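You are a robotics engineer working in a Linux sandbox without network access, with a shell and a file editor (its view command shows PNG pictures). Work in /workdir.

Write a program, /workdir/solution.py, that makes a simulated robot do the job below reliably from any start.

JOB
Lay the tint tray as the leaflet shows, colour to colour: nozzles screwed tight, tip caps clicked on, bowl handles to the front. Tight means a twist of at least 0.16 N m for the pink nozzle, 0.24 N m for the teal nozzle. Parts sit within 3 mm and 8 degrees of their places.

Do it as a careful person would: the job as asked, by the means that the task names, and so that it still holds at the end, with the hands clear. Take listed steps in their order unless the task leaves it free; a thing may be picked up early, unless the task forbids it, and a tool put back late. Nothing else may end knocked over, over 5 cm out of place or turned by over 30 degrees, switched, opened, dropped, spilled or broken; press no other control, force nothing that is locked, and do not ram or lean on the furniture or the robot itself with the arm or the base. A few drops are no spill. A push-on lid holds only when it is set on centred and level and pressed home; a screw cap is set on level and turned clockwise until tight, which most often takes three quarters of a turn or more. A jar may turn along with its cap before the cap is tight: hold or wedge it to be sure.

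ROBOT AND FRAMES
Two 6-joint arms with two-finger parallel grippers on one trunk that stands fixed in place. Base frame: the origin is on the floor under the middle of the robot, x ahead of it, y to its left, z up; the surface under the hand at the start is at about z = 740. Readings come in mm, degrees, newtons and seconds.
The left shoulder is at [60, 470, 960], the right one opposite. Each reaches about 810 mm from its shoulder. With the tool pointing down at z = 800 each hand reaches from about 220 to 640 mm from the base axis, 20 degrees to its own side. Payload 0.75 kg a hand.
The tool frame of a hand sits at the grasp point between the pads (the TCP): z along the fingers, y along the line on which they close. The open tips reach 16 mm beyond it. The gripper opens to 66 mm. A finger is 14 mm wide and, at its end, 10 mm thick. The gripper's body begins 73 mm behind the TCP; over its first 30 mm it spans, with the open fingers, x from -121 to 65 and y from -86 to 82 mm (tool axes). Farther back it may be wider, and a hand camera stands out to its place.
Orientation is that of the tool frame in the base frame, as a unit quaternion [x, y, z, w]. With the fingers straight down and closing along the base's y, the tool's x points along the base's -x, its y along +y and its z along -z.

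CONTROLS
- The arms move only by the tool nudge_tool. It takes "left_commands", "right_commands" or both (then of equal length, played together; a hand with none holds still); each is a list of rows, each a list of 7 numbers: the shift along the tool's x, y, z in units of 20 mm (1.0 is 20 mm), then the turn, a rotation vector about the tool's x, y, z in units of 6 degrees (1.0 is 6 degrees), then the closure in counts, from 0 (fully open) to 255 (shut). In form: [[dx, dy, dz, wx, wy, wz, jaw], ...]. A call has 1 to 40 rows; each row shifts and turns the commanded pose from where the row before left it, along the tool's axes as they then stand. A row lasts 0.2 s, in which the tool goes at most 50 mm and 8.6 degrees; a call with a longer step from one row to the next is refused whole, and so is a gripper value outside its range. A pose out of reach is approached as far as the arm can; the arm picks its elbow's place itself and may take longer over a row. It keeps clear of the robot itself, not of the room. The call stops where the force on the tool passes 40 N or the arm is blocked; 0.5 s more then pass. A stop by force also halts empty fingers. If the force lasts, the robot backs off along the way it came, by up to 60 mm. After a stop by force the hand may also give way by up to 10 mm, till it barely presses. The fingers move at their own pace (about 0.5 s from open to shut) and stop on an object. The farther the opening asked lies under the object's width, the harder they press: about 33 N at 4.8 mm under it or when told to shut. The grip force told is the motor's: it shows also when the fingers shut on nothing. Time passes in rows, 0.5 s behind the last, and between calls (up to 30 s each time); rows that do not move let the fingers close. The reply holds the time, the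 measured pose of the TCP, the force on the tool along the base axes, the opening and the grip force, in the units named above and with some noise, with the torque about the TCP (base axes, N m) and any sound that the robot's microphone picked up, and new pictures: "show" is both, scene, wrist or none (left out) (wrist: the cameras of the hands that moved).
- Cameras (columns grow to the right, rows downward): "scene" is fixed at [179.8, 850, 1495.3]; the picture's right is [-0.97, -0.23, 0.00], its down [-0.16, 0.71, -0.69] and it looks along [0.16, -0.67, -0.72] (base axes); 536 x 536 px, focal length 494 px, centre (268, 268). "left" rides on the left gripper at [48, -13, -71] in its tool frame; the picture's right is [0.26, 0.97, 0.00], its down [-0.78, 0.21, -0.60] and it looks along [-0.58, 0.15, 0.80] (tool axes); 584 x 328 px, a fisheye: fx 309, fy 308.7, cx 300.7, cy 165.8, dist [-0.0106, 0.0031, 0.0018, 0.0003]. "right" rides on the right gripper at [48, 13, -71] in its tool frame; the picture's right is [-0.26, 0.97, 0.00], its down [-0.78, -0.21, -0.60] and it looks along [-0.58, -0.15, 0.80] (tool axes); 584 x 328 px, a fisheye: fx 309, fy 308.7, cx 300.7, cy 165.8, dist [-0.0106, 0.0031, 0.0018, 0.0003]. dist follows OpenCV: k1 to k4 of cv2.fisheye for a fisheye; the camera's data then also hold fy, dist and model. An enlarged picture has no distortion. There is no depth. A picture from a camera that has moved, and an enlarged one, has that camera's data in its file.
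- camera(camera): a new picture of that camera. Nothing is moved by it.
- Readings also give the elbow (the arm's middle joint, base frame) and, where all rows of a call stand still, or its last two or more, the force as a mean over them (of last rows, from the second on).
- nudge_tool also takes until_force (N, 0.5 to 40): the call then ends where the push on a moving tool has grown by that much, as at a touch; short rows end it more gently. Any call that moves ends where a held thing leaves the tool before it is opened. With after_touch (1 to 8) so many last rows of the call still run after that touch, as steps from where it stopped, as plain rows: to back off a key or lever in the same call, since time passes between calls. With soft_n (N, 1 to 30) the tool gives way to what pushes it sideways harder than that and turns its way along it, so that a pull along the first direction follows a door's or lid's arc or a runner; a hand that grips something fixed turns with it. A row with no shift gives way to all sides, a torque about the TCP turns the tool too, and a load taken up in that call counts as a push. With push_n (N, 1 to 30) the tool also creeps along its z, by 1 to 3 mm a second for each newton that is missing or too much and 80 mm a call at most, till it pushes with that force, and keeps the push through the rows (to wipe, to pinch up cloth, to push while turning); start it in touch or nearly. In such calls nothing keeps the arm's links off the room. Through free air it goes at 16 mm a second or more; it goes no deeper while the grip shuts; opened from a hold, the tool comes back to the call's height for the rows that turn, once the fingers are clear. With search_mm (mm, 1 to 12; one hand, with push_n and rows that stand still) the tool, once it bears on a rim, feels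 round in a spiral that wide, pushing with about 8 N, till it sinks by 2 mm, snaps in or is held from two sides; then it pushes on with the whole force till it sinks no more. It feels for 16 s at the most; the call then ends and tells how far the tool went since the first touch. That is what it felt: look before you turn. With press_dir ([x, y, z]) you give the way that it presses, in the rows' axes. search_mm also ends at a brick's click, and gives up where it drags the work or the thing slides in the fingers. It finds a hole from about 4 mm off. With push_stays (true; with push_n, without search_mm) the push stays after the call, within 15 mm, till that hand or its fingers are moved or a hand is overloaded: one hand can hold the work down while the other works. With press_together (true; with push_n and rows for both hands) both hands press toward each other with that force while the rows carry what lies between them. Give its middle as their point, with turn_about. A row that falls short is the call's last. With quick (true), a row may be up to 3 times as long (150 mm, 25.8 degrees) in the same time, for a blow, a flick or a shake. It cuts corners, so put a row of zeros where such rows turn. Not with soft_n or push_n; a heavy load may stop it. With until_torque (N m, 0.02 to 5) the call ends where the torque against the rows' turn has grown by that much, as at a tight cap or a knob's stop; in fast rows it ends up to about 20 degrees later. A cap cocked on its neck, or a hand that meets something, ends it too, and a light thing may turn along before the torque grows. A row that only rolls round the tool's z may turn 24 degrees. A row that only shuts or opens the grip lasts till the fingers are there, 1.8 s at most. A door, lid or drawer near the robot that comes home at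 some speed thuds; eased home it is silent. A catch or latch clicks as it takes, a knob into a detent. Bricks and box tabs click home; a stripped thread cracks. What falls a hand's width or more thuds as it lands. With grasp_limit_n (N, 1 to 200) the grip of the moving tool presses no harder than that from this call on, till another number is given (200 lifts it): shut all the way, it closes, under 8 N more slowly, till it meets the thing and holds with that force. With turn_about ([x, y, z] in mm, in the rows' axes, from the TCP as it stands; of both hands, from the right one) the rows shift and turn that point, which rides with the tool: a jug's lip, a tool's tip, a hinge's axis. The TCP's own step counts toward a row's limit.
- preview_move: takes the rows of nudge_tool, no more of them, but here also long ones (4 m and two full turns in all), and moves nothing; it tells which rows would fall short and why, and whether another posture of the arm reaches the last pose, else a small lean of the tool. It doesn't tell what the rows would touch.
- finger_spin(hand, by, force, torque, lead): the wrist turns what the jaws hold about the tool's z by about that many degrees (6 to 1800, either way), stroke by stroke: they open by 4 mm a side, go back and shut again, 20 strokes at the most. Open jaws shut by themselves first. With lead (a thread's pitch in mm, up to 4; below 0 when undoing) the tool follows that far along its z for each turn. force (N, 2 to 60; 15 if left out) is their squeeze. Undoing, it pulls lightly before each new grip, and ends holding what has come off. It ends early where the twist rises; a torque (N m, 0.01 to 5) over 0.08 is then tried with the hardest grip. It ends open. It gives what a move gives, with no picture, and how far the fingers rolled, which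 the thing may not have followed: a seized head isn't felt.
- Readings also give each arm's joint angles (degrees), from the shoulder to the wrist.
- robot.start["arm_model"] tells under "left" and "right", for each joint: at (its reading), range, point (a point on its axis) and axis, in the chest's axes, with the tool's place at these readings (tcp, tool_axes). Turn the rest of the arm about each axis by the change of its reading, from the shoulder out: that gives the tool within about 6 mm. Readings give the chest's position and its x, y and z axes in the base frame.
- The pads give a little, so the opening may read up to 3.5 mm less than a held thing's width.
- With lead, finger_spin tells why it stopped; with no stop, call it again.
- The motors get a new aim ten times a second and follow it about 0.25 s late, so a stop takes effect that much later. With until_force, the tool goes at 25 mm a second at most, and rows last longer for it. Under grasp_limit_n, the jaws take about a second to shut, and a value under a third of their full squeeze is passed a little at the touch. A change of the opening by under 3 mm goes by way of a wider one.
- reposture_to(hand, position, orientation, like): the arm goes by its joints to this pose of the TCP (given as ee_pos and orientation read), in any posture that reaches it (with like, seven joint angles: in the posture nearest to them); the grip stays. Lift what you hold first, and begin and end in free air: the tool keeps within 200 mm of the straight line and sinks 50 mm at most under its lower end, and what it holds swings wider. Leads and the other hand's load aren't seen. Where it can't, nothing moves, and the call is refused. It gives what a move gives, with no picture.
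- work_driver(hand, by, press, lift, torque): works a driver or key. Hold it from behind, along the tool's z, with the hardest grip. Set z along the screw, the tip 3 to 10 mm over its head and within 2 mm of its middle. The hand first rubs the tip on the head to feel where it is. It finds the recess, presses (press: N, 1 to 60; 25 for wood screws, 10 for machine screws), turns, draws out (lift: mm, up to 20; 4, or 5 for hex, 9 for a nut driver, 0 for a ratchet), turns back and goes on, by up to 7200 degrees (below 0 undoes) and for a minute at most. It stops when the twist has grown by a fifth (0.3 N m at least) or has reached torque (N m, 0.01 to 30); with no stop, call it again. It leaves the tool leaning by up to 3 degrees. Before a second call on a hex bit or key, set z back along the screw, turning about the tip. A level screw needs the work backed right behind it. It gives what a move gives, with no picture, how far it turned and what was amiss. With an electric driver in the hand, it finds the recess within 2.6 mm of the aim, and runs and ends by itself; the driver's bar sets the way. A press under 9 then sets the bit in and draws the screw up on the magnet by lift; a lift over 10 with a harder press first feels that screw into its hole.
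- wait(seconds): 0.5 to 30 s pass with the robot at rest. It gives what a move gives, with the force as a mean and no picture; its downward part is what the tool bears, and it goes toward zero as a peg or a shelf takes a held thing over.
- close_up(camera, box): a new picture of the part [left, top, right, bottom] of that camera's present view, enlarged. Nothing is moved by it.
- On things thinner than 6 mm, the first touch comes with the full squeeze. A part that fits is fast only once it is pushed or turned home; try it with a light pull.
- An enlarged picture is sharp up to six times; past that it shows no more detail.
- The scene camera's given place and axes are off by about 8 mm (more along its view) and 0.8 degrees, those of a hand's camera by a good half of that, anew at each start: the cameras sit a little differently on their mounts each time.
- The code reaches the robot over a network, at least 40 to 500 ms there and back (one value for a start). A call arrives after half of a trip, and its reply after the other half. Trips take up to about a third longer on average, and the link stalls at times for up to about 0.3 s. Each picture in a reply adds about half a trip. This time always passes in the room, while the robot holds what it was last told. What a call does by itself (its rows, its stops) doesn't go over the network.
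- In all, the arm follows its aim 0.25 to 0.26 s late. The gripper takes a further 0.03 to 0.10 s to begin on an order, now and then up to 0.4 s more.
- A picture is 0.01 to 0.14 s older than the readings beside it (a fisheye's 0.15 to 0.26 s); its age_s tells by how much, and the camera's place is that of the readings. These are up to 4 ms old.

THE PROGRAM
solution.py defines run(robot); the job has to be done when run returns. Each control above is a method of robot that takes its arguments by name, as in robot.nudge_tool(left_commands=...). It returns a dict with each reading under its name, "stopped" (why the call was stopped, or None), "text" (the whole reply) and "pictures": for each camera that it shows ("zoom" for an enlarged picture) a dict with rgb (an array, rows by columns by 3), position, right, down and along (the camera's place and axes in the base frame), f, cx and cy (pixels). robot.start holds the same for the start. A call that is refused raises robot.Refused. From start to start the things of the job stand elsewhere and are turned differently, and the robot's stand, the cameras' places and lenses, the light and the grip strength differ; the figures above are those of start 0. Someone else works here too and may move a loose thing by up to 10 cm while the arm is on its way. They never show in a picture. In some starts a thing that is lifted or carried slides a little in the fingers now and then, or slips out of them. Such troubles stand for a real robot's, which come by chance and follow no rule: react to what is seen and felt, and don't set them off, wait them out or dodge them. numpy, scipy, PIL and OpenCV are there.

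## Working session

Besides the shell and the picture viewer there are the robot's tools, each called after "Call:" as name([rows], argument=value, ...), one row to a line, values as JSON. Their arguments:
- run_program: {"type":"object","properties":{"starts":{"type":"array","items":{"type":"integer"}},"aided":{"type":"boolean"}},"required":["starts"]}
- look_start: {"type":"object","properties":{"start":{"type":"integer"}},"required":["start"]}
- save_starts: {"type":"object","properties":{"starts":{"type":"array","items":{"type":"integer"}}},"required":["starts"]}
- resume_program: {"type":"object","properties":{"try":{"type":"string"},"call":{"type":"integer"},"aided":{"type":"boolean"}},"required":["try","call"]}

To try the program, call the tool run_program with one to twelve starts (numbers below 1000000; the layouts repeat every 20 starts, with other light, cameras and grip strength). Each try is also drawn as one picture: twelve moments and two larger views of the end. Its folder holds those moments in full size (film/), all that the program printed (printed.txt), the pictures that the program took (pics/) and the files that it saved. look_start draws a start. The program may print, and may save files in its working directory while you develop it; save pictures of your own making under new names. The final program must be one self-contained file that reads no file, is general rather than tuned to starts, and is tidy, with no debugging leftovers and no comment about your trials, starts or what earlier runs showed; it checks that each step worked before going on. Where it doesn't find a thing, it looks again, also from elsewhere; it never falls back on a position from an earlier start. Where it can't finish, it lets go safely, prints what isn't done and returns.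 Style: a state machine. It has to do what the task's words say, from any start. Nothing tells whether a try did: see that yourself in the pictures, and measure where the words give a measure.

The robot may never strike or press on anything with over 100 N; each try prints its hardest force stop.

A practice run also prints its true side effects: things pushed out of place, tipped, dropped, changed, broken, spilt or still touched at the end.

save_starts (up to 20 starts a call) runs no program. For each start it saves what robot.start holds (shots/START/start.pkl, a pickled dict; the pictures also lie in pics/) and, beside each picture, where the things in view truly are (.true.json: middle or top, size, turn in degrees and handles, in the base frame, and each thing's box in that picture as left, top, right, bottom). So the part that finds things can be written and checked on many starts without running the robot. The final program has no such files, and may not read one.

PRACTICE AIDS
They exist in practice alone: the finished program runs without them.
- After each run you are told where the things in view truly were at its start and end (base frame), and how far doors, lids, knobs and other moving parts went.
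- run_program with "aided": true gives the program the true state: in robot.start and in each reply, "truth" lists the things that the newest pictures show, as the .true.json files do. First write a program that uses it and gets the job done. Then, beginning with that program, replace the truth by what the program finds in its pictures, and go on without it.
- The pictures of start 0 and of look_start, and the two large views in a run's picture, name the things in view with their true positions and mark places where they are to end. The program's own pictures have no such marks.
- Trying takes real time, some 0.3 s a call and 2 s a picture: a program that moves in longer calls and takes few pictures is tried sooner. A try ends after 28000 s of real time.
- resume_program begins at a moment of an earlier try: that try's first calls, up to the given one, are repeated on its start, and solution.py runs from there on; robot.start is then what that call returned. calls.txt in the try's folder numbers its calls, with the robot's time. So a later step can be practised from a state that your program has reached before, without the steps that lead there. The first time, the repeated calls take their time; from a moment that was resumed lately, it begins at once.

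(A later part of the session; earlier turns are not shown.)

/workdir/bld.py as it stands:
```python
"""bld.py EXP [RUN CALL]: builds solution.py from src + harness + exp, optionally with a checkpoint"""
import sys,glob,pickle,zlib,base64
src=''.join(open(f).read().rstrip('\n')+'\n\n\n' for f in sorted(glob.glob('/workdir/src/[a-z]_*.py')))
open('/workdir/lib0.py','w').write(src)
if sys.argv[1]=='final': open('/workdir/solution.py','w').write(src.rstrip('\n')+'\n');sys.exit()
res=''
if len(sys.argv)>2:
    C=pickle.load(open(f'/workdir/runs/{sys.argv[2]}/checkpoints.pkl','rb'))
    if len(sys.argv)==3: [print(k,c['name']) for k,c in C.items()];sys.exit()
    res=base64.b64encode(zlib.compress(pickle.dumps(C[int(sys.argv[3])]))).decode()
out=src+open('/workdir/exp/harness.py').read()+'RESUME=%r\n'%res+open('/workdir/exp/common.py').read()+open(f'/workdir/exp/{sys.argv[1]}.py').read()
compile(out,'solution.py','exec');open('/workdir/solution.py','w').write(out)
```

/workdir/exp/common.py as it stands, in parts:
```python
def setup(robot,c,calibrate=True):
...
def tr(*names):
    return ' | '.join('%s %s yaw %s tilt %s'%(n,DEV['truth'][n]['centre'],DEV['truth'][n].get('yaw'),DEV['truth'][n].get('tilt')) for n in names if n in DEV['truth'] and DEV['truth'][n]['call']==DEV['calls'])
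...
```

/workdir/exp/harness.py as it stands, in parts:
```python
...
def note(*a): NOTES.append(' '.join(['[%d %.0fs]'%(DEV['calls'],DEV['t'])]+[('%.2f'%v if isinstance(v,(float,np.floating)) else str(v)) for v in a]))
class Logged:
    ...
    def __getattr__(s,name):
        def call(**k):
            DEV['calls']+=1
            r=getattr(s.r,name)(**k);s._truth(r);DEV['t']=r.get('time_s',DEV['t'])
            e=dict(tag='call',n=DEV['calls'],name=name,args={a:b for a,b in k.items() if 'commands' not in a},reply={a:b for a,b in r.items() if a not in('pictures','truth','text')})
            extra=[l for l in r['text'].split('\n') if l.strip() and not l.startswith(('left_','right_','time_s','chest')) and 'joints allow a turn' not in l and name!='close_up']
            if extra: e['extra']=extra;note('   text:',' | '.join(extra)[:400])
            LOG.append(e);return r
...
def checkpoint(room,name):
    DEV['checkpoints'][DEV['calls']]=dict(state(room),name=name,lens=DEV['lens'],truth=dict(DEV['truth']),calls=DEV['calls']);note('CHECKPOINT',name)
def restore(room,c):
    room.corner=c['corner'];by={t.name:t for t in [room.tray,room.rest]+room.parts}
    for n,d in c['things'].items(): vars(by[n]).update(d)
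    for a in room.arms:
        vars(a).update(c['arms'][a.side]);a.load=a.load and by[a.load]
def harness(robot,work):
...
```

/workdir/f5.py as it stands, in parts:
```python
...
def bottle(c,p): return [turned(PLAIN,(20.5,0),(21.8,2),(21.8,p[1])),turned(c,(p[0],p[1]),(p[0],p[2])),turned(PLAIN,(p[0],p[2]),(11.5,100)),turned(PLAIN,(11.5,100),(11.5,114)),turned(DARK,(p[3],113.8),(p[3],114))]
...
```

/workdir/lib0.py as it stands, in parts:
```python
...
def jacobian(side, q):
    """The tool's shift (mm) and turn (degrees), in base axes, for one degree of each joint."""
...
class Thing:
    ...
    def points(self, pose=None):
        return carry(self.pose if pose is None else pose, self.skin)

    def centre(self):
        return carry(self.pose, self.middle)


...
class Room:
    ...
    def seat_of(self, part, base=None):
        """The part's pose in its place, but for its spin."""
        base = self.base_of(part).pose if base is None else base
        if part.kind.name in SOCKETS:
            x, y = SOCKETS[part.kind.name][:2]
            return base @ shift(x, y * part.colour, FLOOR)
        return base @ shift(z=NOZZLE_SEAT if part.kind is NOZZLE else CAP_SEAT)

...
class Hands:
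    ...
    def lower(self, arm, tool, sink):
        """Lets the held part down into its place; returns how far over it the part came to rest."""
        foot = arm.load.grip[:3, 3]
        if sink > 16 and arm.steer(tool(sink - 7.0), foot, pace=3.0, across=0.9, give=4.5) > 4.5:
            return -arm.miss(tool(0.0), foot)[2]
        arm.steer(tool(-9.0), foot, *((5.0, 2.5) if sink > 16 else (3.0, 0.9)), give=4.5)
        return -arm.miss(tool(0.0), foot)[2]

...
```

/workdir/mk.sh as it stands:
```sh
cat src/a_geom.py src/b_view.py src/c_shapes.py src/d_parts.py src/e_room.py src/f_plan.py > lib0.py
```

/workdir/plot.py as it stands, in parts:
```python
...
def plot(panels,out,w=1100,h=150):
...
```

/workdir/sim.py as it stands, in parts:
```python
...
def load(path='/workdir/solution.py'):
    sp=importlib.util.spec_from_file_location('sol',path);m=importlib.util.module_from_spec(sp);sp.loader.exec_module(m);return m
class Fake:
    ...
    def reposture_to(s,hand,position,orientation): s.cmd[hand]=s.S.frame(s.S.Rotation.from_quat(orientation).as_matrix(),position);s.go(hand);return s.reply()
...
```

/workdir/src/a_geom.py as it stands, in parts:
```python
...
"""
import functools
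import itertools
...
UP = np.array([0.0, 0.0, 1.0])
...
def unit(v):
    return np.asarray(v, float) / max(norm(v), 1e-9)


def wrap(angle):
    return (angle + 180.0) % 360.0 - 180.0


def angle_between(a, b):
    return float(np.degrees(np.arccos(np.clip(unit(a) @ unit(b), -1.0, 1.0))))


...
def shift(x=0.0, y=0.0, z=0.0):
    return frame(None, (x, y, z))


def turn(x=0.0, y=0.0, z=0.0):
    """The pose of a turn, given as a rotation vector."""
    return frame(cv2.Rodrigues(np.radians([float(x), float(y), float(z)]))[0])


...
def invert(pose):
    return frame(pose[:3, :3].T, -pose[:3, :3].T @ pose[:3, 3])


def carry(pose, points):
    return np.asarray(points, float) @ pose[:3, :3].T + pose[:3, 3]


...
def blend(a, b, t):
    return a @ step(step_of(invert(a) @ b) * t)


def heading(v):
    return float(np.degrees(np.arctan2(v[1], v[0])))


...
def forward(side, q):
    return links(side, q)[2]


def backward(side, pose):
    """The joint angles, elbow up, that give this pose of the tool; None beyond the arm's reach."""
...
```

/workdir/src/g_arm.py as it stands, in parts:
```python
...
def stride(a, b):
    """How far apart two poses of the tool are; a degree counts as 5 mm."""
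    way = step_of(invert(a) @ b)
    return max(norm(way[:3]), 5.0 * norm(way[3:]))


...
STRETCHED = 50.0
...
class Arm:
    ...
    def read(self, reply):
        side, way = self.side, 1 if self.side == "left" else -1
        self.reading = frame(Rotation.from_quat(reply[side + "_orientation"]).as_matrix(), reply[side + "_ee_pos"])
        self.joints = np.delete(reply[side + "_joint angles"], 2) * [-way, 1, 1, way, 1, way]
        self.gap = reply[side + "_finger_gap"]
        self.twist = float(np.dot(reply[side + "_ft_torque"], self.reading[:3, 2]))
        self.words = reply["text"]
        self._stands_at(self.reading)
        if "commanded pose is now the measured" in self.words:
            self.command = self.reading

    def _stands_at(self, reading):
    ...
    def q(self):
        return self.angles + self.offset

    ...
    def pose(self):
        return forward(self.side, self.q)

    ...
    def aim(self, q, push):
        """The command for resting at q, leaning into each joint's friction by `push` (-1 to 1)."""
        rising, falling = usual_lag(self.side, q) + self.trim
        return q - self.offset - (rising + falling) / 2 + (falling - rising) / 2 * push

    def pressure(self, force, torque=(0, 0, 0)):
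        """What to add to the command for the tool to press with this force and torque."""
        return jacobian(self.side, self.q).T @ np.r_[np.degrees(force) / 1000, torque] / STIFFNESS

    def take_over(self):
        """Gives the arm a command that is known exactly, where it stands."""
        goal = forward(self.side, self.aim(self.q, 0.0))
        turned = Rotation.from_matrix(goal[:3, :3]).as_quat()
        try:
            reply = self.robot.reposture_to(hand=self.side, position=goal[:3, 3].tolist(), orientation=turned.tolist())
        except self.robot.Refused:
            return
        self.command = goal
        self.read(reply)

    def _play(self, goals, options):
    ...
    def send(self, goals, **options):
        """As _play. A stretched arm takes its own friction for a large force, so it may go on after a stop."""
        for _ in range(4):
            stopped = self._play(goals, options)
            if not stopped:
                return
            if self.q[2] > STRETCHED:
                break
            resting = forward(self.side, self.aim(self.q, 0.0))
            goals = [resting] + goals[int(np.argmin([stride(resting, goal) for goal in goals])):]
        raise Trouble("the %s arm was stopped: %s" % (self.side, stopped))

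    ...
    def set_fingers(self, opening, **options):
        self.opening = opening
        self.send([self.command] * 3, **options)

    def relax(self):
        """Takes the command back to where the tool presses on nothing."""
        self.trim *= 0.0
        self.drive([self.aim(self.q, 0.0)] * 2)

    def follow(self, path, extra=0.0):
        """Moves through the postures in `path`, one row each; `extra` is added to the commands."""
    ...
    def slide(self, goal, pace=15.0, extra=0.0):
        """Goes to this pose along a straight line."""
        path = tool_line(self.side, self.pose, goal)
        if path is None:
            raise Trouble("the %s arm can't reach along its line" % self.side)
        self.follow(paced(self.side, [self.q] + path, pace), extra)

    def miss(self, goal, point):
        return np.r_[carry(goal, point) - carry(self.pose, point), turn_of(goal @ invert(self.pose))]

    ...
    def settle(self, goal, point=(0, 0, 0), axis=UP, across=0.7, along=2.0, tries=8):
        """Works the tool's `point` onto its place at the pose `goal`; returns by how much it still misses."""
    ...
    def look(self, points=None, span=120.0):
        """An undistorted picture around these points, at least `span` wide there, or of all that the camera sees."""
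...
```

Call:
run_program(starts=[0,3], aided=true)

```text
start 0: the program ran to its end; ended at 362 s after 265 calls; force stops 1, the hardest at 40 N; side effects: none; picture: runs/021_start0/film.png
truly, at the start (base frame, mm): tint tray middle [331.0, 198.0, 766.0], turned -86.0 degrees; pink colour bowl middle [473.0, 460.0, 766.0], turned -20.0 degrees; pink banded bottle middle [527.0, -76.0, 797.0], turned 173.0 degrees; pink tint tube middle [223.0, -71.0, 750.0], turned -3.0 degrees; pink colour brush middle [483.0, 210.0, 753.0], turned 180.0 degrees; teal colour bowl middle [285.0, 491.0, 766.0], turned 21.0 degrees; teal banded bottle middle [557.0, 1.0, 797.0], turned 98.0 degrees; teal tint tube middle [313.0, -88.0, 750.0], turned 3.0 degrees; teal colour brush middle [536.0, 179.0, 753.0], turned 180.0 degrees; pink nozzle middle [458.0, -11.0, 765.0], turned -88.0 degrees; pink tip cap middle [405.0, -39.0, 749.0], turned -85.0 degrees; teal nozzle middle [456.0, -110.0, 765.0], turned -66.0 degrees; teal tip cap middle [390.0, -134.0, 749.0], turned -130.0 degrees; brush rest middle [509.0, 194.0, 745.0], turned -91.0 degrees; tint tray leaflet middle [687.0, 320.0, 873.0], turned -89.0 degrees
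truly, at the end (base frame, mm): tint tray middle [331.0, 198.0, 766.0], turned -86.0 degrees; pink colour bowl middle [473.0, 460.0, 766.0], turned -20.0 degrees; pink banded bottle middle [527.0, -76.0, 797.0], turned 173.0 degrees; pink tint tube middle [223.0, -71.0, 750.0], turned -3.0 degrees; pink colour brush middle [483.0, 210.0, 753.0], turned 180.0 degrees; teal colour bowl middle [285.0, 491.0, 766.0], turned 21.0 degrees; teal banded bottle middle [557.0, 1.0, 797.0], turned 98.0 degrees; teal tint tube middle [313.0, -88.0, 750.0], turned 3.0 degrees; teal colour brush middle [536.0, 179.0, 753.0], turned 180.0 degrees; pink nozzle middle [458.0, -11.0, 765.0], turned -88.0 degrees; pink tip cap middle [405.0, -39.0, 749.0], turned -85.0 degrees; teal nozzle middle [456.0, -110.0, 765.0], turned -66.0 degrees; teal tip cap middle [390.0, -134.0, 749.0], turned -130.0 degrees; purple mask carton middle [380.0, 690.0, 749.0], turned -2.0 degrees; pink mailer right inner wall middle [335.0, 784.0, 741.0], turned to -0.0 degrees (shut 90.0, open 0.0); pink mailer right wall top middle [335.0, 817.0, 741.0], turned to -0.0 degrees (shut 90.0, open 0.0)
truly, parts that move: pink mailer right inner wall turns from 90 (shut) to 0 (open) degrees: -0 at the start, -0 to -0 on the way, -0 at the end; pink mailer right wall top turns from 90 (shut) to 0 (open) degrees: -0 at the start, -0 to -0 on the way, -0 at the end

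start 3: the program ran to its end; ended at 349 s after 253 calls; force stops 0; side effects: none; picture: runs/021_start3/film.png
truly, at the start (base frame, mm): tint tray middle [378.0, 47.0, 766.0], turned -88.0 degrees; pink colour bowl middle [576.0, 238.0, 766.0], turned 3.0 degrees; pink banded bottle middle [581.0, -242.0, 797.0], turned -70.0 degrees; pink tint tube middle [283.0, -224.0, 750.0], turned -10.0 degrees; pink colour brush middle [546.0, 63.0, 753.0], turned -177.0 degrees; teal colour bowl middle [383.0, 354.0, 766.0], turned -99.0 degrees; teal banded bottle middle [582.0, -103.0, 797.0], turned -85.0 degrees; teal tint tube middle [363.0, -214.0, 750.0], turned -4.0 degrees; teal colour brush middle [601.0, 35.0, 753.0], turned -177.0 degrees; pink nozzle middle [553.0, -168.0, 765.0], turned -67.0 degrees; pink tip cap middle [433.0, -150.0, 749.0], turned 141.0 degrees; teal nozzle middle [487.0, -195.0, 765.0], turned -63.0 degrees; teal tip cap middle [422.0, -272.0, 749.0], turned -75.0 degrees; brush rest middle [574.0, 49.0, 745.0], turned -88.0 degrees
truly, at the end (base frame, mm): tint tray middle [378.0, 47.0, 766.0], turned -88.0 degrees; pink colour bowl middle [576.0, 238.0, 766.0], turned 3.0 degrees; pink banded bottle middle [581.0, -242.0, 797.0], turned -70.0 degrees; pink tint tube middle [283.0, -224.0, 750.0], turned -10.0 degrees; pink colour brush middle [546.0, 63.0, 753.0], turned -177.0 degrees; teal colour bowl middle [383.0, 354.0, 766.0], turned -99.0 degrees; teal banded bottle middle [582.0, -103.0, 797.0], turned -85.0 degrees; teal tint tube middle [363.0, -214.0, 750.0], turned -4.0 degrees; teal colour brush middle [601.0, 35.0, 753.0], turned -177.0 degrees; pink nozzle middle [553.0, -168.0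, 765.0], turned -67.0 degrees; pink tip cap middle [433.0, -150.0, 749.0], turned 141.0 degrees; teal nozzle middle [487.0, -195.0, 765.0], turned -63.0 degrees; teal tip cap middle [422.0, -272.0, 749.0], turned -75.0 degrees; pink mailer right front ear middle [304.0, 713.0, 741.0], turned to -0.0 degrees (shut 90.0, open 0.0); pink mailer right inner wall middle [385.0, 634.0, 741.0], turned to -0.0 degrees (shut 90.0, open 0.0); pink mailer right wall top middle [385.0, 667.0, 741.0], turned to -0.0 degrees (shut 90.0, open 0.0)
truly, parts that move: pink mailer right lid wing turns from 90 (shut) to 0 (open) degrees: 0 at the start, 0 to 0 on the way, 0 at the end; pink mailer right inner wall turns from 90 (shut) to 0 (open) degrees: -0 at the start, -0 to -0 on the way, -0 at the end; pink mailer right back ear turns from 90 (shut) to 0 (open) degrees: 0 at the start, 0 to 0 on the way, 0 at the end; pink mailer right front ear turns from 90 (shut) to 0 (open) degrees: -0 at the start, -0 to -0 on the way, -0 at the end; pink mailer right wall top turns from 90 (shut) to 0 (open) degrees: -0 at the start, -0 to -0 on the way, -0 at the end
```

```bash
cd /workdir; cat runs/021_start*/notes.txt | grep "RES\|STOP\|text\|Trace\|Error" | cut -c1-330
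```

```text
[19 30s] RES el 116 travel 0.9 -0.1 | settle it 2 0.4  0.2 worst 0.7 0.3 | down it 11 left  1.2 lat rms 0.8 max 1.5 | up 0.4  1.7 dn 0.2 -1.1
[42 59s] RES el  73 travel 1.7  0.6 | settle it 7 0.4  0.2 worst 1.4 1.9 | down it 13 left -0.6 lat rms 0.7 max 1.1 | up 0.8  2.5 dn 1.2 -0.7
[65 89s] RES el 102 travel 1.3  1.8 | settle it 4 0.4 -0.5 worst 0.9 0.9 | down it 16 left -1.1 lat rms 1.0 max 1.9 | up 1.3  3.7 dn 1.4  0.3
[83 114s] RES el  51 travel 0.7  1.3 | settle it 1 0.2  1.2 worst 0.2 1.2 | down it 14 left -2.1 lat rms 0.9 max 1.5 | up 0.4  1.8 dn 0.4 -1.2
[105 141s] RES el 103 travel 0.8  0.1 | settle it 2 0.3  0.1 worst 1.2 0.5 | down it 17 left  0.8 lat rms 0.9 max 1.5 | up 2.4  1.3 dn 2.2 -1.2
[130 174s] RES el  93 travel 1.5  0.3 | settle it 5 0.1  1.0 worst 1.4 1.9 | down it 17 left -0.8 lat rms 1.1 max 2.6 | up 0.7  4.5 dn 1.2  1.2
[133 183s]    text: stops so far: 1, the hardest at 40 N | stopped in row 4 (left hand): the force on the tool passed its limit at 40 N (the readings are from after the stop); the commanded pose is now the measured one
[133 183s] STOP [ 0.05 -0.25  3.39 -0.07  0.1   0.15] time_s: 182.9
[134 184s]    text: stops so far: 1, the hardest at 40 N
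[134 184s] STOP zero rows [ 0.01  0.02 -0.12 -0.    0.07 -0.  ]
[135 187s]    text: stops so far: 1, the hardest at 40 N
[135 187s] STOP then travel [ 0.08 -1.26  0.58  0.1  -0.78 -0.17]
[136 190s]    text: stops so far: 1, the hardest at 40 N
[136 190s] STOP then travel [-0.01 -0.9  -0.37  0.05 -0.3   0.19]
[137 196s]    text: stops so far: 1, the hardest at 40 N
[138 199s]    text: stops so far: 1, the hardest at 40 N
[139 200s]    text: stops so far: 1, the hardest at 40 N
[140 201s]    text: stops so far: 1, the hardest at 40 N
[141 202s]    text: stops so far: 1, the hardest at 40 N
[142 203s]    text: stops so far: 1, the hardest at 40 N
[143 204s]    text: stops so far: 1, the hardest at 40 N
[144 206s]    text: stops so far: 1, the hardest at 40 N
[145 207s]    text: stops so far: 1, the hardest at 40 N
[146 208s]    text: stops so far: 1, the hardest at 40 N
[147 209s]    text: stops so far: 1, the hardest at 40 N
[148 210s]    text: stops so far: 1, the hardest at 40 N
[149 211s]    text: stops so far: 1, the hardest at 40 N
[150 212s]    text: stops so far: 1, the hardest at 40 N
[151 213s]    text: stops so far: 1, the hardest at 40 N
[152 214s]    text: stops so far: 1, the hardest at 40 N
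[153 215s]    text: stops so far: 1, the hardest at 40 N
[154 216s]    text: stops so far: 1, the hardest at 40 N
[155 217s]    text: stops so far: 1, the hardest at 40 N
[156 218s]    text: stops so far: 1, the hardest at 40 N
[157 219s]    text: stops so far: 1, the hardest at 40 N
[158 220s]    text: stops so far: 1, the hardest at 40 N
[159 222s]    text: stops so far: 1, the hardest at 40 N
[160 222s]    text: stops so far: 1, the hardest at 40 N
[161 224s]    text: stops so far: 1, the hardest at 40 N
[162 226s]    text: stops so far: 1, the hardest at 40 N
[162 226s] RES el  78 travel 1.3  1.1 | settle it 4 0.5 -0.3 worst 1.2 0.8 | down it 18 left -0.2 lat rms 1.0 max 1.6 | up 2.0  1.6 dn 0.1  0.9
[163 230s]    text: stops so far: 1, the hardest at 40 N
[164 231s]    text: stops so far: 1, the hardest at 40 N
[165 232s]    text: stops so far: 1, the hardest at 40 N
[166 233s]    text: stops so far: 1, the hardest at 40 N
[167 234s]    text: stops so far: 1, the hardest at 40 N
[168 235s]    text: stops so far: 1, the hardest at 40 N
[169 236s]    text: stops so far: 1, the hardest at 40 N
[170 237s]    text: stops so far: 1, the hardest at 40 N
[171 238s]    text: stops so far: 1, the hardest at 40 N
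[172 239s]    text: stops so far: 1, the hardest at 40 N
[173 240s]    text: stops so far: 1, the hardest at 40 N
[174 241s]    text: stops so far: 1, the hardest at 40 N
[175 242s]    text: stops so far: 1, the hardest at 40 N
[176 243s]    text: stops so far: 1, the hardest at 40 N
[177 245s]    text: stops so far: 1, the hardest at 40 N
[178 246s]    text: stops so far: 1, the hardest at 40 N
[179 247s]    text: stops so far: 1, the hardest at 40 N
[180 249s]    text: stops so far: 1, the hardest at 40 N
[181 251s]    text: stops so far: 1, the hardest at 40 N
[181 251s] RES el  70 travel 1.2  2.1 | settle it 3 0.3  1.2 worst 0.3 2.5 | down it 13 left -0.6 lat rms 0.8 max 1.5 | up 1.4  1.7 dn 1.2  1.4
[182 254s]    text: stops so far: 1, the hardest at 40 N
[183 255s]    text: stops so far: 1, the hardest at 40 N
[184 256s]    text: stops so far: 1, the hardest at 40 N
[185 257s]    text: stops so far: 1, the hardest at 40 N
[186 258s]    text: stops so far: 1, the hardest at 40 N
[187 259s]    text: stops so far: 1, the hardest at 40 N
[188 260s]    text: stops so far: 1, the hardest at 40 N
[189 261s]    text: stops so far: 1, the hardest at 40 N
[190 262s]    text: stops so far: 1, the hardest at 40 N
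[191 264s]    text: stops so far: 1, the hardest at 40 N
[192 265s]    text: stops so far: 1, the hardest at 40 N
[193 266s]    text: stops so far: 1, the hardest at 40 N
[194 267s]    text: stops so far: 1, the hardest at 40 N
[195 268s]    text: stops so far: 1, the hardest at 40 N
[196 269s]    text: stops so far: 1, the hardest at 40 N
[197 270s]    text: stops so far: 1, the hardest at 40 N
[198 271s]    text: stops so far: 1, the hardest at 40 N
[199 272s]    text: stops so far: 1, the hardest at 40 N
[200 273s]    text: stops so far: 1, the hardest at 40 N
[201 274s]    text: stops so far: 1, the hardest at 40 N
[202 276s]    text: stops so far: 1, the hardest at 40 N
[203 278s]    text: stops so far: 1, the hardest at 40 N
[203 278s] RES el 101 travel 1.0 -0.6 | settle it 4 0.5 -0.5 worst 0.7 0.6 | down it 15 left -0.8 lat rms 1.0 max 1.9 | up 1.6  1.1 dn 0.8 -0.8
[204 281s]    text: stops so far: 1, the hardest at 40 N
[205 282s]    text: stops so far: 1, the hardest at 40 N
[206 284s]    text: stops so far: 1, the hardest at 40 N
[207 285s]    text: stops so far: 1, the hardest at 40 N
[208 286s]    text: stops so far: 1, the hardest at 40 N
[209 287s]    text: stops so far: 1, the hardest at 40 N
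[210 288s]    text: stops so far: 1, the hardest at 40 N
[211 289s]    text: stops so far: 1, the hardest at 40 N
[212 290s]    text: stops so far: 1, the hardest at 40 N
[213 291s]    text: stops so far: 1, the hardest at 40 N
[214 292s]    text: stops so far: 1, the hardest at 40 N
[215 293s]    text: stops so far: 1, the hardest at 40 N
[216 294s]    text: stops so far: 1, the hardest at 40 N
[217 295s]    text: stops so far: 1, the hardest at 40 N
[218 296s]    text: stops so far: 1, the hardest at 40 N
[219 298s]    text: stops so far: 1, the hardest at 40 N
[220 300s]    text: stops so far: 1, the hardest at 40 N
[220 300s] RES el 108 travel 1.6  0.1 | settle it 1 0.4  0.4 worst 0.4 0.4 | down it 13 left -1.4 lat rms 0.9 max 1.8 | up 1.1  0.3 dn 2.0 -1.7
[221 305s]    text: stops so far: 1, the hardest at 40 N
[222 306s]    text: stops so far: 1, the hardest at 40 N
[223 308s]    text: stops so far: 1, the hardest at 40 N
[224 309s]    text: stops so far: 1, the hardest at 40 N
[225 310s]    text: stops so far: 1, the hardest at 40 N
[226 311s]    text: stops so far: 1, the hardest at 40 N
[227 312s]    text: stops so far: 1, the hardest at 40 N
[228 313s]    text: stops so far: 1, the hardest at 40 N
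[229 314s]    text: stops so far: 1, the hardest at 40 N
[230 315s]    text: stops so far: 1, the hardest at 40 N
[231 316s]    text: stops so far: 1, the hardest at 40 N
[232 317s]    text: stops so far: 1, the hardest at 40 N
[233 318s]    text: stops so far: 1, the hardest at 40 N
[234 319s]    text: stops so far: 1, the hardest at 40 N
[235 320s]    text: stops so far: 1, the hardest at 40 N
[236 321s]    text: stops so far: 1, the hardest at 40 N
[237 322s]    text: stops so far: 1, the hardest at 40 N
[238 324s]    text: stops so far: 1, the hardest at 40 N
[239 325s]    text: stops so far: 1, the hardest at 40 N
[240 328s]    text: stops so far: 1, the hardest at 40 N
[240 328s] RES el 131 travel 0.7  0.2 | settle it 2 0.4  0.4 worst 1.4 0.4 | down it 15 left -0.5 lat rms 0.9 max 1.4 | up 0.8  0.6 dn 1.7 -0.1
[241 332s]    text: stops so far: 1, the hardest at 40 N
[242 333s]    text: stops so far: 1, the hardest at 40 N
[243 334s]    text: stops so far: 1, the hardest at 40 N
[244 335s]    text: stops so far: 1, the hardest at 40 N
[245 336s]    text: stops so far: 1, the hardest at 40 N
[246 337s]    text: stops so far: 1, the hardest at 40 N
[247 338s]    text: stops so far: 1, the hardest at 40 N
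[248 339s]    text: stops so far: 1, the hardest at 40 N
[249 340s]    text: stops so far: 1, the hardest at 40 N
[250 341s]    text: stops so far: 1, the hardest at 40 N
[251 342s]    text: stops so far: 1, the hardest at 40 N
[252 343s]    text: stops so far: 1, the hardest at 40 N
[253 344s]    text: stops so far: 1, the hardest at 40 N
[254 346s]    text: stops so far: 1, the hardest at 40 N
[255 346s]    text: stops so far: 1, the hardest at 40 N
[256 348s]    text: stops so far: 1, the hardest at 40 N
[257 349s]    text: stops so far: 1, the hardest at 40 N
[258 350s]    text: stops so far: 1, the hardest at 40 N
[259 351s]    text: stops so far: 1, the hardest at 40 N
[260 352s]    text: stops so far: 1, the hardest at 40 N
[261 353s]    text: stops so far: 1, the hardest at 40 N
[262 354s]    text: stops so far: 1, the hardest at 40 N
[263 356s]    text: stops so far: 1, the hardest at 40 N
[264 358s]    text: stops so far: 1, the hardest at 40 N
[264 358s] RES el  57 travel 0.8  1.3 | settle it 5 0.4  0.6 worst 0.8 0.8 | down it 16 left  1.0 lat rms 1.1 max 2.0 | up 0.3 -2.6 dn 1.0  1.0
[265 362s]    text: stops so far: 1, the hardest at 40 N
[19 28s] RES el  61 travel 0.4  2.5 | settle it 1 0.4 -1.0 worst 0.4 1.0 | down it 12 left  1.0 lat rms 0.6 max 1.0 | up 1.9 -0.7 dn 1.1  0.6
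[38 54s] RES el  66 travel 1.6  0.4 | settle it 2 0.3  0.3 worst 0.6 1.3 | down it 14 left -0.0 lat rms 0.8 max 1.4 | up 0.4 -0.3 dn 0.4  0.3
[53 75s] RES el  90 travel 0.3  0.1 | settle it 0 0.3  0.1 worst 0.3 0.1 | down it 12 left  0.3 lat rms 0.8 max 1.2 | up 1.5  1.0 dn 0.3 -0.2
[75 103s] RES el  69 travel 0.5  0.4 | settle it 0 0.5  0.4 worst 0.5 0.4 | down it 19 left -1.6 lat rms 1.0 max 1.9 | up 0.4 -1.0 dn 1.5 -0.5
[95 130s] RES el  98 travel 1.2  0.5 | settle it 1 0.4 -0.9 worst 0.4 0.9 | down it 16 left -0.2 lat rms 1.0 max 1.9 | up 0.9 -0.7 dn 0.4 -0.7
[113 154s] RES el  70 travel 0.9  0.4 | settle it 4 0.6 -0.4 worst 0.8 0.8 | down it 11 left -0.1 lat rms 0.6 max 1.1 | up 2.6 -0.9 dn 0.8  0.1
[162 230s] RES el  56 travel 1.0 -0.2 | settle it 1 0.6  0.3 worst 0.6 0.3 | down it 13 left  0.1 lat rms 0.9 max 1.9 | up 0.6  3.4 dn 1.5 -4.2
[186 258s] RES el  85 travel 1.3  0.8 | settle it 2 0.5  0.5 worst 0.8 0.5 | down it 19 left -0.0 lat rms 1.0 max 1.5 | up 0.9  0.6 dn 1.3 -0.2
[202 280s] RES el  63 travel 0.4 -0.0 | settle it 0 0.4 -0.0 worst 0.4 0.0 | down it 13 left  1.1 lat rms 0.7 max 1.6 | up 0.1  1.9 dn 0.6  0.6
[220 303s] RES el 103 travel 0.9  1.8 | settle it 1 0.1  0.5 worst 0.1 0.5 | down it 14 left  0.2 lat rms 0.7 max 1.2 | up 0.6  1.7 dn 0.8  2.2
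[234 322s] RES el  54 travel 0.4 -0.5 | settle it 0 0.4 -0.5 worst 0.4 0.5 | down it 11 left -2.0 lat rms 0.5 max 0.8 | up 0.3  1.3 dn 0.4 -2.5
[252 344s] RES el  82 travel 1.3  0.8 | settle it 2 0.4  0.3 worst 1.4 0.7 | down it 13 left  1.3 lat rms 0.8 max 1.1 | up 0.6  0.4 dn 0.7  0.1
```

```bash
cd /workdir; python - <<'E'
s=open('src/g_arm.py').read()
s=s.replace('''        if "commanded pose is now the measured" in self.words:
            self.command = self.reading
''','')
s=s.replace('''        goal = forward(self.side, self.aim(self.q, 0.0))
        turned = Rotation.from_matrix(goal[:3, :3]).as_quat()
        try:
            reply = self.robot.reposture_to(hand=self.side, position=goal[:3, 3].tolist(), orientation=turned.tolist())
        except self.robot.Refused:
            return
        self.command = goal
        self.read(reply)
''','''        self.command = forward(self.side, self.aim(self.q, 0.0))
        place, turned = self.command[:3, 3], Rotation.from_matrix(self.command[:3, :3]).as_quat()
        with contextlib.suppress(self.robot.Refused):
            self.read(self.robot.reposture_to(hand=self.side, position=place.tolist(), orientation=turned.tolist()))
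''')
s=s.replace('''            if self.q[2] > STRETCHED:
                break
            resting = forward(self.side, self.aim(self.q, 0.0))
            goals = [resting] + goals[int(np.argmin([stride(resting, goal) for goal in goals])):]
''','''            self.take_over()
            if self.q[2] > STRETCHED:
                break
            goals = goals[int(np.argmin([stride(self.command, goal) for goal in goals])):]
''')
s=s.replace('''        self.twist = float(np.dot(reply[side + "_ft_torque"], self.reading[:3, 2]))
''','''        self.force, self.torque = np.array(reply[side + "_contact_force"]), np.array(reply[side + "_ft_torque"])
''')
open('src/g_arm.py','w').write(s)
a=open('src/a_geom.py').read().replace("import functools","import contextlib\nimport functools");open('src/a_geom.py','w').write(a)
h=open('exp/harness.py').read().replace("'time_s','chest')","'time_s','chest','stops so far')")
h=h.replace("vars(a).update(c['arms'][a.side]);","vars(a).update({k:v for k,v in c['arms'][a.side].items() if k not in('lag','edge','twist')});")
open('exp/harness.py','w').write(h)
E
cat > exp/x3.py <<'E'
def work(robot,c):
    room,sight,hands=setup(robot,c)
    part=room.parts[2];arm=next(a for a in room.arms if a.load);bottle=room.parts[0]
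    spin=heading(part.pose[:3,0])-heading(bottle.pose[:3,0])
    tool=lambda h:bottle.pose@shift(z=100+h)@turn(z=spin)@invert(part.grip)
    ray=unit(np.r_[(part.centre()-(arm.pose@arm.mount)[:3,3])[:2],0])
    for d in(0.8,2,-.4,1.4,.6,2.6):
        t=lambda h:shift(*ray*d)@tool(h)
        arm.settle(t(17),part.grip[:3,3],across=0.5)
        h=hands.lower(arm,t,14);v=arm.look(part.points(),120)
        note('TRY',d,'height',h,'off',(part.pose[:3,3]-room.seat_of(part)[:3,3])[:2],tr('pink nozzle','pink banded bottle'))
        if h<9: break
        arm.relax();arm.slide(t(19))
    checkpoint(room,'nozzle on')
    grip=part.grip;foot=grip[:3,3];centre=room.seat_of(part)[:3,3]
    def at(a,z): return shift(centre[0],centre[1],z)@turn(z=a)@invert(grip)
    a0=heading(part.pose[:3,0]);note('lean',angle_between(arm.pose[:3,2],-UP),arm.q)
    hi,lo=35,-45;a=0;T=DEV['truth']
    for stroke in range(17):
        F=8 if stroke<3 else 14 if stroke<6 else 20
        out=[]
        while a>lo:
            a=max(a-(10 if stroke>7 else 40),lo);z=carry(arm.pose,foot)[2]
            qs=[backward(arm.side,blend(arm.pose,at(a0+a,z),k/4)) for k in(1,2,3,4)]
            arm.follow(qs,extra=arm.pressure(-UP*F))
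            tw=arm.torque@arm.pose[:3,2];m=-arm.miss(at(a0+a,centre[2]),foot);tz=arm.torque[2];Fz=arm.force[2]
            if stroke>7:
                arm.look(part.points(),60);note('   turn',a,m,'tw %.2f tz %.2f Fz %.0f'%(tw,tz,Fz),'noz',T['pink nozzle']['yaw'],'bot',T['pink banded bottle']['yaw'],'rel',wrap(T['pink nozzle']['yaw']-T['pink banded bottle']['yaw']))
            if abs(tw)>0.9: break
        v=arm.look(part.points(),120);note('STROKE',stroke,F,m,'tw %.2f tz %.2f Fz %.0f'%(tw,tz,Fz),tr('pink nozzle','pink banded bottle').replace('pink ',''))
        if abs(tw)>0.9 or stroke==12: break
        z=carry(arm.pose,foot)[2]
        arm.relax();arm.set_fingers(44);arm.load=None;a=hi
        if stroke==7: checkpoint(room,'nearly tight')
        arm.follow([backward(arm.side,at(a0+b,z)) for b in np.linspace(lo,hi,10)[1:]]);m=arm.settle(at(a0+a,centre[2]+max(0,5.5-.6*stroke)),foot,across=1.0,along=1.5)
        arm.set_fingers(0,grasp_limit_n=200);arm.load=part;note('back',m,DEV.pop('it',0),'gap',arm.gap)
        if abs(arm.gap-30)>3: break
    arm.relax();arm.set_fingers(42);arm.load=None;v=arm.look(part.points(),120);note(tr('pink nozzle','pink banded bottle'))
E
python bld.py x3 016_start2 171
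```

```text
(no output)
```

Call:
resume_program(try="016_start2", call=171, aided=true)

```text
start 2: the program ran to its end; ended at 579 s after 209 calls; force stops 0; side effects: none; picture: runs/022_start2/film.png
truly, at the start (base frame, mm): tint tray middle [353.0, 56.0, 766.0], turned -88.0 degrees; pink colour bowl middle [538.0, 395.0, 766.0], turned -15.0 degrees; pink banded bottle middle [594.0, -240.0, 797.0], turned 135.0 degrees; pink tint tube middle [287.0, -200.0, 750.0], turned 15.0 degrees; pink colour brush middle [543.0, 132.0, 753.0], turned 170.0 degrees; teal colour bowl middle [350.0, 356.0, 766.0], turned 30.0 degrees; teal banded bottle middle [543.0, -64.0, 797.0], turned 90.0 degrees; teal tint tube middle [373.0, -198.0, 750.0], turned 3.0 degrees; teal colour brush middle [590.0, 93.0, 753.0], turned 170.0 degrees; pink nozzle middle [569.0, -128.0, 765.0], turned -122.0 degrees; pink tip cap middle [464.0, -188.0, 749.0], turned 100.0 degrees; teal nozzle middle [503.0, -142.0, 765.0], turned 171.0 degrees; teal tip cap middle [528.0, -192.0, 749.0], turned -59.0 degrees; brush rest middle [567.0, 112.0, 745.0], turned -100.0 degrees
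truly, at the end (base frame, mm): tint tray middle [353.0, 56.0, 766.0], turned -88.0 degrees; pink colour bowl middle [538.0, 395.0, 766.0], turned -15.0 degrees; pink banded bottle middle [414.0, 94.0, 804.0], turned -17.0 degrees; pink tint tube middle [287.0, -200.0, 750.0], turned 15.0 degrees; pink colour brush middle [543.0, 132.0, 753.0], turned 170.0 degrees; teal colour bowl middle [350.0, 356.0, 766.0], turned 30.0 degrees; teal banded bottle middle [416.0, 22.0, 804.0], turned 104.0 degrees; teal tint tube middle [373.0, -198.0, 750.0], turned 3.0 degrees; teal colour brush middle [590.0, 93.0, 753.0], turned 170.0 degrees; pink nozzle middle [414.0, 94.0, 872.0], turned 45.0 degrees; pink tip cap middle [464.0, -188.0, 749.0], turned 100.0 degrees; teal nozzle middle [503.0, -142.0, 765.0], turned 171.0 degrees; teal tip cap middle [528.0, -192.0, 749.0], turned -59.0 degrees; brush rest middle [567.0, 112.0, 745.0], turned -100.0 degrees; pink mailer right front ear middle [305.0, 712.0, 741.0], turned to -0.0 degrees (shut 90.0, open 0.0); tint tray leaflet middle [778.0, 179.0, 873.0], turned -96.0 degrees
truly, parts that move: pink mailer right front ear turns from 90 (shut) to 0 (open) degrees: -0 at the start, -0 to -0 on the way, -0 at the end; pink mailer right inner wall turns from 90 (shut) to 0 (open) degrees: -0 at the start, -0 to -0 on the way, -0 at the end; pink mailer right wall top turns from 90 (shut) to 0 (open) degrees: -0 at the start, -0 to -0 on the way, -0 at the end; pink mailer right outer wall turns from 90 (shut) to 0 (open) degrees: -0 at the start, -0 to -0 on the way, -0 at the end
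```

```bash
cd /workdir; cut -c1-200 runs/022_start2/notes.txt
```

```text
[183 292s] TRY 0.80 height 14.78 off [1.41 1.85] pink nozzle [413.0, 93.0, 886.0] yaw -45.0 tilt 2 | pink banded bottle [414.0, 95.0, 804.0] yaw -102.0 tilt 1
[197 307s] TRY 2 height 7.42 off [0.91 2.1 ] pink nozzle [413.0, 94.0, 878.0] yaw -44.0 tilt 0 | pink banded bottle [413.0, 94.0, 804.0] yaw -101.0 tilt 0
[197 307s] CHECKPOINT nozzle on
[197 307s] lean 30.69 [57.   50.93 50.57 -4.44 48.06  7.66]
[200 312s] STROKE 0 8 [-1.25 -1.9   7.88  0.14  1.75  0.04] tw -0.15 tz 0.17 Fz 10 nozzle [411.0, 90.0, 878.0] yaw -89.0 tilt 2 | banded bottle [412.0, 92.0, 804.0] yaw -103.0 tilt 2
[205 322s] back [ 0.18 -0.03 -0.22] 23 gap 29.90
[208 327s] STROKE 1 8 [-4.87 -1.38  6.15 -0.67  0.26 -0.25] tw 0.09 tz 0.18 Fz 8 nozzle [409.0, 92.0, 878.0] yaw -169.0 tilt 2 | banded bottle [412.0, 93.0, 805.0] yaw -108.0 tilt 2
[212 337s] back [-0.27  0.34 -1.3 ] 0 gap 29.90
[215 342s] STROKE 2 8 [-4.97 -1.76  6.37 -0.65  0.3  -0.06] tw 0.05 tz 0.21 Fz 9 nozzle [409.0, 91.0, 877.0] yaw 111.0 tilt 2 | banded bottle [412.0, 92.0, 805.0] yaw -111.0 tilt 2
[222 355s] back [-0.43  0.08  0.31] 3 gap 30.30
[225 360s] STROKE 3 14 [-5.56 -4.5   3.55 -1.04  0.8  -0.46] tw 0.04 tz 0.22 Fz 14 nozzle [408.0, 88.0, 877.0] yaw 30.0 tilt 4 | banded bottle [412.0, 91.0, 805.0] yaw -115.0 tilt 4
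[231 372s] back [0.4  0.81 0.28] 2 gap 30.10
[234 377s] STROKE 4 14 [-4.36 -3.94  2.81 -1.47  0.7  -0.4 ] tw -0.02 tz 0.16 Fz 16 nozzle [410.0, 89.0, 876.0] yaw -53.0 tilt 3 | banded bottle [412.0, 91.0, 805.0] yaw -120.0 tilt 3
[246 396s] back [1.13 0.96 2.09] 8 gap 30.10
[249 401s] STROKE 5 14 [-4.65 -4.55  0.53 -1.33  0.81 -0.38] tw 0.02 tz 0.19 Fz 15 nozzle [409.0, 88.0, 875.0] yaw -135.0 tilt 3 | banded bottle [412.0, 91.0, 805.0] yaw -122.0 tilt 3
[254 412s] back [-0.32 -0.53 -0.12] 1 gap 30.00
[257 417s] STROKE 6 20 [-8.85 -6.21  1.56 -1.45  1.82 -0.5 ] tw -0.01 tz 0.22 Fz 20 nozzle [403.0, 86.0, 875.0] yaw 147.0 tilt 7 | banded bottle [409.0, 90.0, 805.0] yaw -125.0 tilt 7
[262 428s] back [-0.2   0.55  0.21] 1 gap 29.50
[265 433s] STROKE 7 20 [-7.83 -6.9  -0.24 -1.71  1.99 -0.56] tw 0.01 tz 0.19 Fz 19 nozzle [406.0, 86.0, 874.0] yaw 70.0 tilt 6 | banded bottle [410.0, 90.0, 805.0] yaw -128.0 tilt 6
[267 436s] CHECKPOINT nearly tight
[270 443s] back [ 0.37 -0.27  0.78] 1 gap 30.00
[272 445s]    turn 25 [-1.17 -8.17  0.69 -4.54 -4.03  2.16] tw 0.31 tz 0.12 Fz 18 noz 64.00 bot -128.00 rel -168.00
[274 447s]    turn 15 [ -0.94 -10.48   0.34  -3.58  -2.11   1.6 ] tw 0.03 tz 0.14 Fz 17 noz 54.00 bot -128.00 rel -178.00
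[276 450s]    turn 5 [-2.96 -9.18  0.22 -3.15 -1.3   1.43] tw 0.05 tz 0.08 Fz 16 noz 43.00 bot -129.00 rel 172.00
[278 452s]    turn -5 [-3.59 -8.04 -0.35 -2.74 -0.05  0.76] tw 0.06 tz 0.01 Fz 23 noz 32.00 bot -129.00 rel 161.00
[280 454s]    turn -15 [-4.12 -7.06 -0.46 -1.87  0.66  0.1 ] tw 0.03 tz -0.01 Fz 22 noz 21.00 bot -130.00 rel 151.00
[282 456s]    turn -25 [-6.95 -6.7  -0.55 -1.32  2.14 -0.38] tw -0.06 tz 0.14 Fz 21 noz 11.00 bot -130.00 rel 141.00
[284 458s]    turn -35 [-9.35 -5.35 -0.79 -0.45  3.41 -0.69] tw -0.06 tz 0.07 Fz 23 noz 1.00 bot -130.00 rel 131.00
[286 460s]    turn -45 [-11.41  -3.11  -1.21   0.43   4.25  -0.82] tw -0.04 tz 0.08 Fz 22 noz -9.00 bot -130.00 rel 121.00
[287 460s] STROKE 8 20 [-11.41  -3.11  -1.21   0.43   4.25  -0.82] tw -0.04 tz 0.08 Fz 22 nozzle [402.0, 89.0, 874.0] yaw -9.0 tilt 6 | banded bottle [408.0, 92.0, 805.0] yaw -130.0 tilt 6
[293 473s] back [-0.73 -0.17 -0.42] 2 gap 30.00
[295 475s]    turn 25 [-0.86 -9.66  1.38 -4.65 -4.31  2.24] tw 0.27 tz 0.16 Fz 18 noz -13.00 bot -131.00 rel 118.00
[297 477s]    turn 15 [ -0.59 -11.18   1.16  -3.7   -1.95   1.66] tw -0.01 tz 0.14 Fz 16 noz -23.00 bot -131.00 rel 108.00
[299 479s]    turn 5 [ -2.96 -10.51   0.91  -3.39  -1.32   1.47] tw 0.12 tz 0.04 Fz 16 noz -33.00 bot -131.00 rel 98.00
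[301 481s]    turn -5 [-3.14 -7.26  0.48 -2.25 -0.13  0.72] tw 0.07 tz 0.04 Fz 23 noz -45.00 bot -131.00 rel 86.00
[303 483s]    turn -15 [-3.52 -6.4   0.25 -1.82  0.88  0.31] tw 0.03 tz 0.03 Fz 22 noz -55.00 bot -133.00 rel 78.00
[305 485s]    turn -25 [-6.68 -6.62  0.04 -1.44  2.11 -0.24] tw -0.08 tz 0.09 Fz 22 noz -65.00 bot -138.00 rel 73.00
[307 487s]    turn -35 [-9.52 -5.43  0.07 -0.6   2.99 -0.74] tw -0.11 tz 0.16 Fz 21 noz -75.00 bot -143.00 rel 68.00
[309 489s]    turn -45 [-11.42  -3.16  -0.28   0.22   4.5   -0.74] tw -0.18 tz 0.20 Fz 22 noz -84.00 bot -152.00 rel 68.00
[310 489s] STROKE 9 20 [-11.42  -3.16  -0.28   0.22   4.5   -0.74] tw -0.18 tz 0.20 Fz 22 nozzle [402.0, 89.0, 873.0] yaw -84.0 tilt 6 | banded bottle [409.0, 92.0, 805.0] yaw -152.0 tilt 6
[314 499s] back [-0.31  0.61  0.16] 0 gap 29.70
[316 501s]    turn 25 [ -0.52 -10.21   0.38  -4.7   -4.14   2.1 ] tw 0.28 tz 0.19 Fz 19 noz -90.00 bot -158.00 rel 68.00
[318 503s]    turn 15 [ -0.76 -11.73   0.13  -3.92  -2.11   1.99] tw -0.10 tz 0.15 Fz 15 noz -100.00 bot -168.00 rel 68.00
[320 505s]    turn 5 [-2.98 -9.7  -0.11 -3.47 -1.64  1.42] tw 0.09 tz 0.07 Fz 16 noz -110.00 bot -178.00 rel 68.00
[322 507s]    turn -5 [-2.71 -6.64 -0.77 -2.56 -0.53  0.91] tw 0.01 tz 0.08 Fz 22 noz -121.00 bot 171.00 rel 68.00
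[324 510s]    turn -15 [-3.89 -7.28 -0.86 -1.93  0.58  0.29] tw -0.03 tz 0.11 Fz 20 noz -131.00 bot 161.00 rel 68.00
[326 512s]    turn -25 [-6.1  -6.81 -0.75 -1.33  1.94 -0.23] tw -0.10 tz 0.14 Fz 22 noz -141.00 bot 151.00 rel 68.00
[328 514s]    turn -35 [-9.17 -5.17 -0.92 -0.47  2.94 -0.73] tw -0.07 tz 0.15 Fz 22 noz -151.00 bot 141.00 rel 68.00
[330 516s]    turn -45 [-10.97  -3.8   -1.39   0.52   4.14  -0.73] tw -0.09 tz 0.08 Fz 23 noz -160.00 bot 132.00 rel 68.00
[331 516s] STROKE 10 20 [-10.97  -3.8   -1.39   0.52   4.14  -0.73] tw -0.09 tz 0.08 Fz 23 nozzle [405.0, 89.0, 873.0] yaw -160.0 tilt 5 | banded bottle [410.0, 92.0, 805.0] yaw 132.0 tilt 5
[337 529s] back [ 0.89 -0.32 -0.1 ] 2 gap 29.90
[339 531s]    turn 25 [ -0.49 -11.35  -3.77  -5.25  -4.28   2.54] tw 0.19 tz 0.20 Fz 17 noz -166.00 bot 126.00 rel 68.00
[341 533s]    turn 15 [ -1.22 -11.34  -3.97  -3.79  -2.15   1.8 ] tw -0.04 tz 0.19 Fz 17 noz -177.00 bot 115.00 rel 68.00
[343 535s]    turn 5 [ -3.57 -11.14  -3.82  -3.61  -1.33   1.64] tw 0.01 tz 0.15 Fz 16 noz 173.00 bot 109.00 rel 64.00
[345 537s]    turn -5 [-3.31 -6.71 -4.55 -2.46 -0.43  1.06] tw -0.01 tz 0.11 Fz 23 noz 162.00 bot 98.00 rel 64.00
[347 539s]    turn -15 [-4.37 -7.16 -4.35 -1.95  0.58  0.46] tw -0.05 tz 0.06 Fz 23 noz 152.00 bot 88.00 rel 64.00
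[349 541s]    turn -25 [-7.15 -6.5  -4.77 -1.56  1.83 -0.28] tw -0.05 tz 0.08 Fz 21 noz 142.00 bot 78.00 rel 64.00
[351 543s]    turn -35 [-8.88 -5.74 -4.42 -0.79  3.29 -0.63] tw -0.16 tz 0.13 Fz 23 noz 132.00 bot 68.00 rel 64.00
[353 545s]    turn -45 [-12.48  -4.85  -4.81  -0.06   4.43  -0.64] tw -0.18 tz 0.16 Fz 23 noz 122.00 bot 58.00 rel 64.00
[354 545s] STROKE 11 20 [-12.48  -4.85  -4.81  -0.06   4.43  -0.64] tw -0.18 tz 0.16 Fz 23 nozzle [402.0, 87.0, 873.0] yaw 122.0 tilt 7 | banded bottle [409.0, 91.0, 806.0] yaw 58.0 tilt 7
[360 557s] back [-0.09  0.03  1.48] 2 gap 29.80
[362 559s]    turn 25 [ -0.8  -10.51  -0.44  -4.78  -4.21   2.39] tw 0.23 tz 0.22 Fz 18 noz 116.00 bot 51.00 rel 65.00
[364 562s]    turn 15 [ -1.49 -11.18  -0.77  -3.58  -2.21   1.74] tw -0.05 tz 0.13 Fz 16 noz 106.00 bot 41.00 rel 65.00
[366 564s]    turn 5 [ -3.43 -10.94  -1.1   -3.6   -1.2    1.43] tw 0.07 tz 0.10 Fz 15 noz 96.00 bot 33.00 rel 63.00
[368 566s]    turn -5 [-3.24 -7.57 -1.74 -2.69 -0.23  1.  ] tw 0.01 tz 0.07 Fz 21 noz 85.00 bot 23.00 rel 62.00
[370 568s]    turn -15 [-3.47 -6.06 -1.75 -1.94  0.55  0.42] tw -0.09 tz 0.16 Fz 20 noz 74.00 bot 12.00 rel 62.00
[372 570s]    turn -25 [-5.99 -5.77 -1.96 -1.53  2.1  -0.26] tw -0.07 tz 0.15 Fz 21 noz 64.00 bot 2.00 rel 62.00
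[374 572s]    turn -35 [-7.97 -5.38 -1.73 -0.66  3.24 -0.72] tw -0.09 tz 0.17 Fz 22 noz 54.00 bot -8.00 rel 62.00
[376 574s]    turn -45 [-10.97  -4.01  -2.22   0.12   4.11  -0.67] tw -0.18 tz 0.17 Fz 22 noz 45.00 bot -18.00 rel 63.00
[377 574s] STROKE 12 20 [-10.97  -4.01  -2.22   0.12   4.11  -0.67] tw -0.18 tz 0.17 Fz 22 nozzle [404.0, 89.0, 873.0] yaw 45.0 tilt 5 | banded bottle [410.0, 91.0, 805.0] yaw -18.0 tilt 5
[380 578s] pink nozzle [414.0, 94.0, 872.0] yaw 45.0 tilt 0 | pink banded bottle [414.0, 94.0, 804.0] yaw -17.0 tilt 0
[380 578s] END cpu 6
```

```bash
cd /workdir; python - <<'E'
import sys,pickle;from lib0 import *;from plot import plot
np.set_printoptions(precision=2,suppress=True,linewidth=220,floatmode='fixed',sign=' ')
L=pickle.load(open(f'runs/022_start2/log.pkl','rb'));C={e['n']:e for e in L if e['tag']=='call'}
X=[];Y=[]
for e in L:
    if e['tag']!='send':continue
    r=C[e['n']]['reply'];s=e['side'];J=jacobian(s,e['angles']);J[:3]*=180/np.pi/1000
    tau=J.T@np.r_[r[s+'_contact_force'],r[s+'_ft_torque']];X.append(e['angles']-e['aimed']);Y.append(tau)
    if e['n'] in(272,276,280,284,286): print(e['n'],e['angles'],'lag',X[-1],'tau',tau,r[s+'_contact_force'],r[s+'_ft_torque'])
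X=np.array(X);Y=np.array(Y)
for j in range(6):
    c=np.polyfit(Y[:,j],X[:,j],1);print(j,'K',round(np.degrees(1/c[0]),1),'zero',c[1].round(2),'res',(X[:,j]-np.polyval(c,Y[:,j])).std().round(2))
plot([('j%d lag vs tau'%j,[np.c_[Y[:,j],X[:,j]][np.argsort(Y[:,j])]]) for j in range(6)],'pics/id1.png',w=700,h=120)
E
ls pics | grep -i leaf; ls runs/00[1-4]*/ | grep -i "leaf" | head
```

```text
0 K 442.2 zero 0.01 res 0.28
1 K 236.0 zero 1.01 res 1.08
2 K 814.6 zero 0.23 res 0.57
3 K 79.1 zero 0.01 res 0.23
4 K -10378.4 zero -0.13 res 0.42
5 K 22.0 zero 0.13 res 0.3
```

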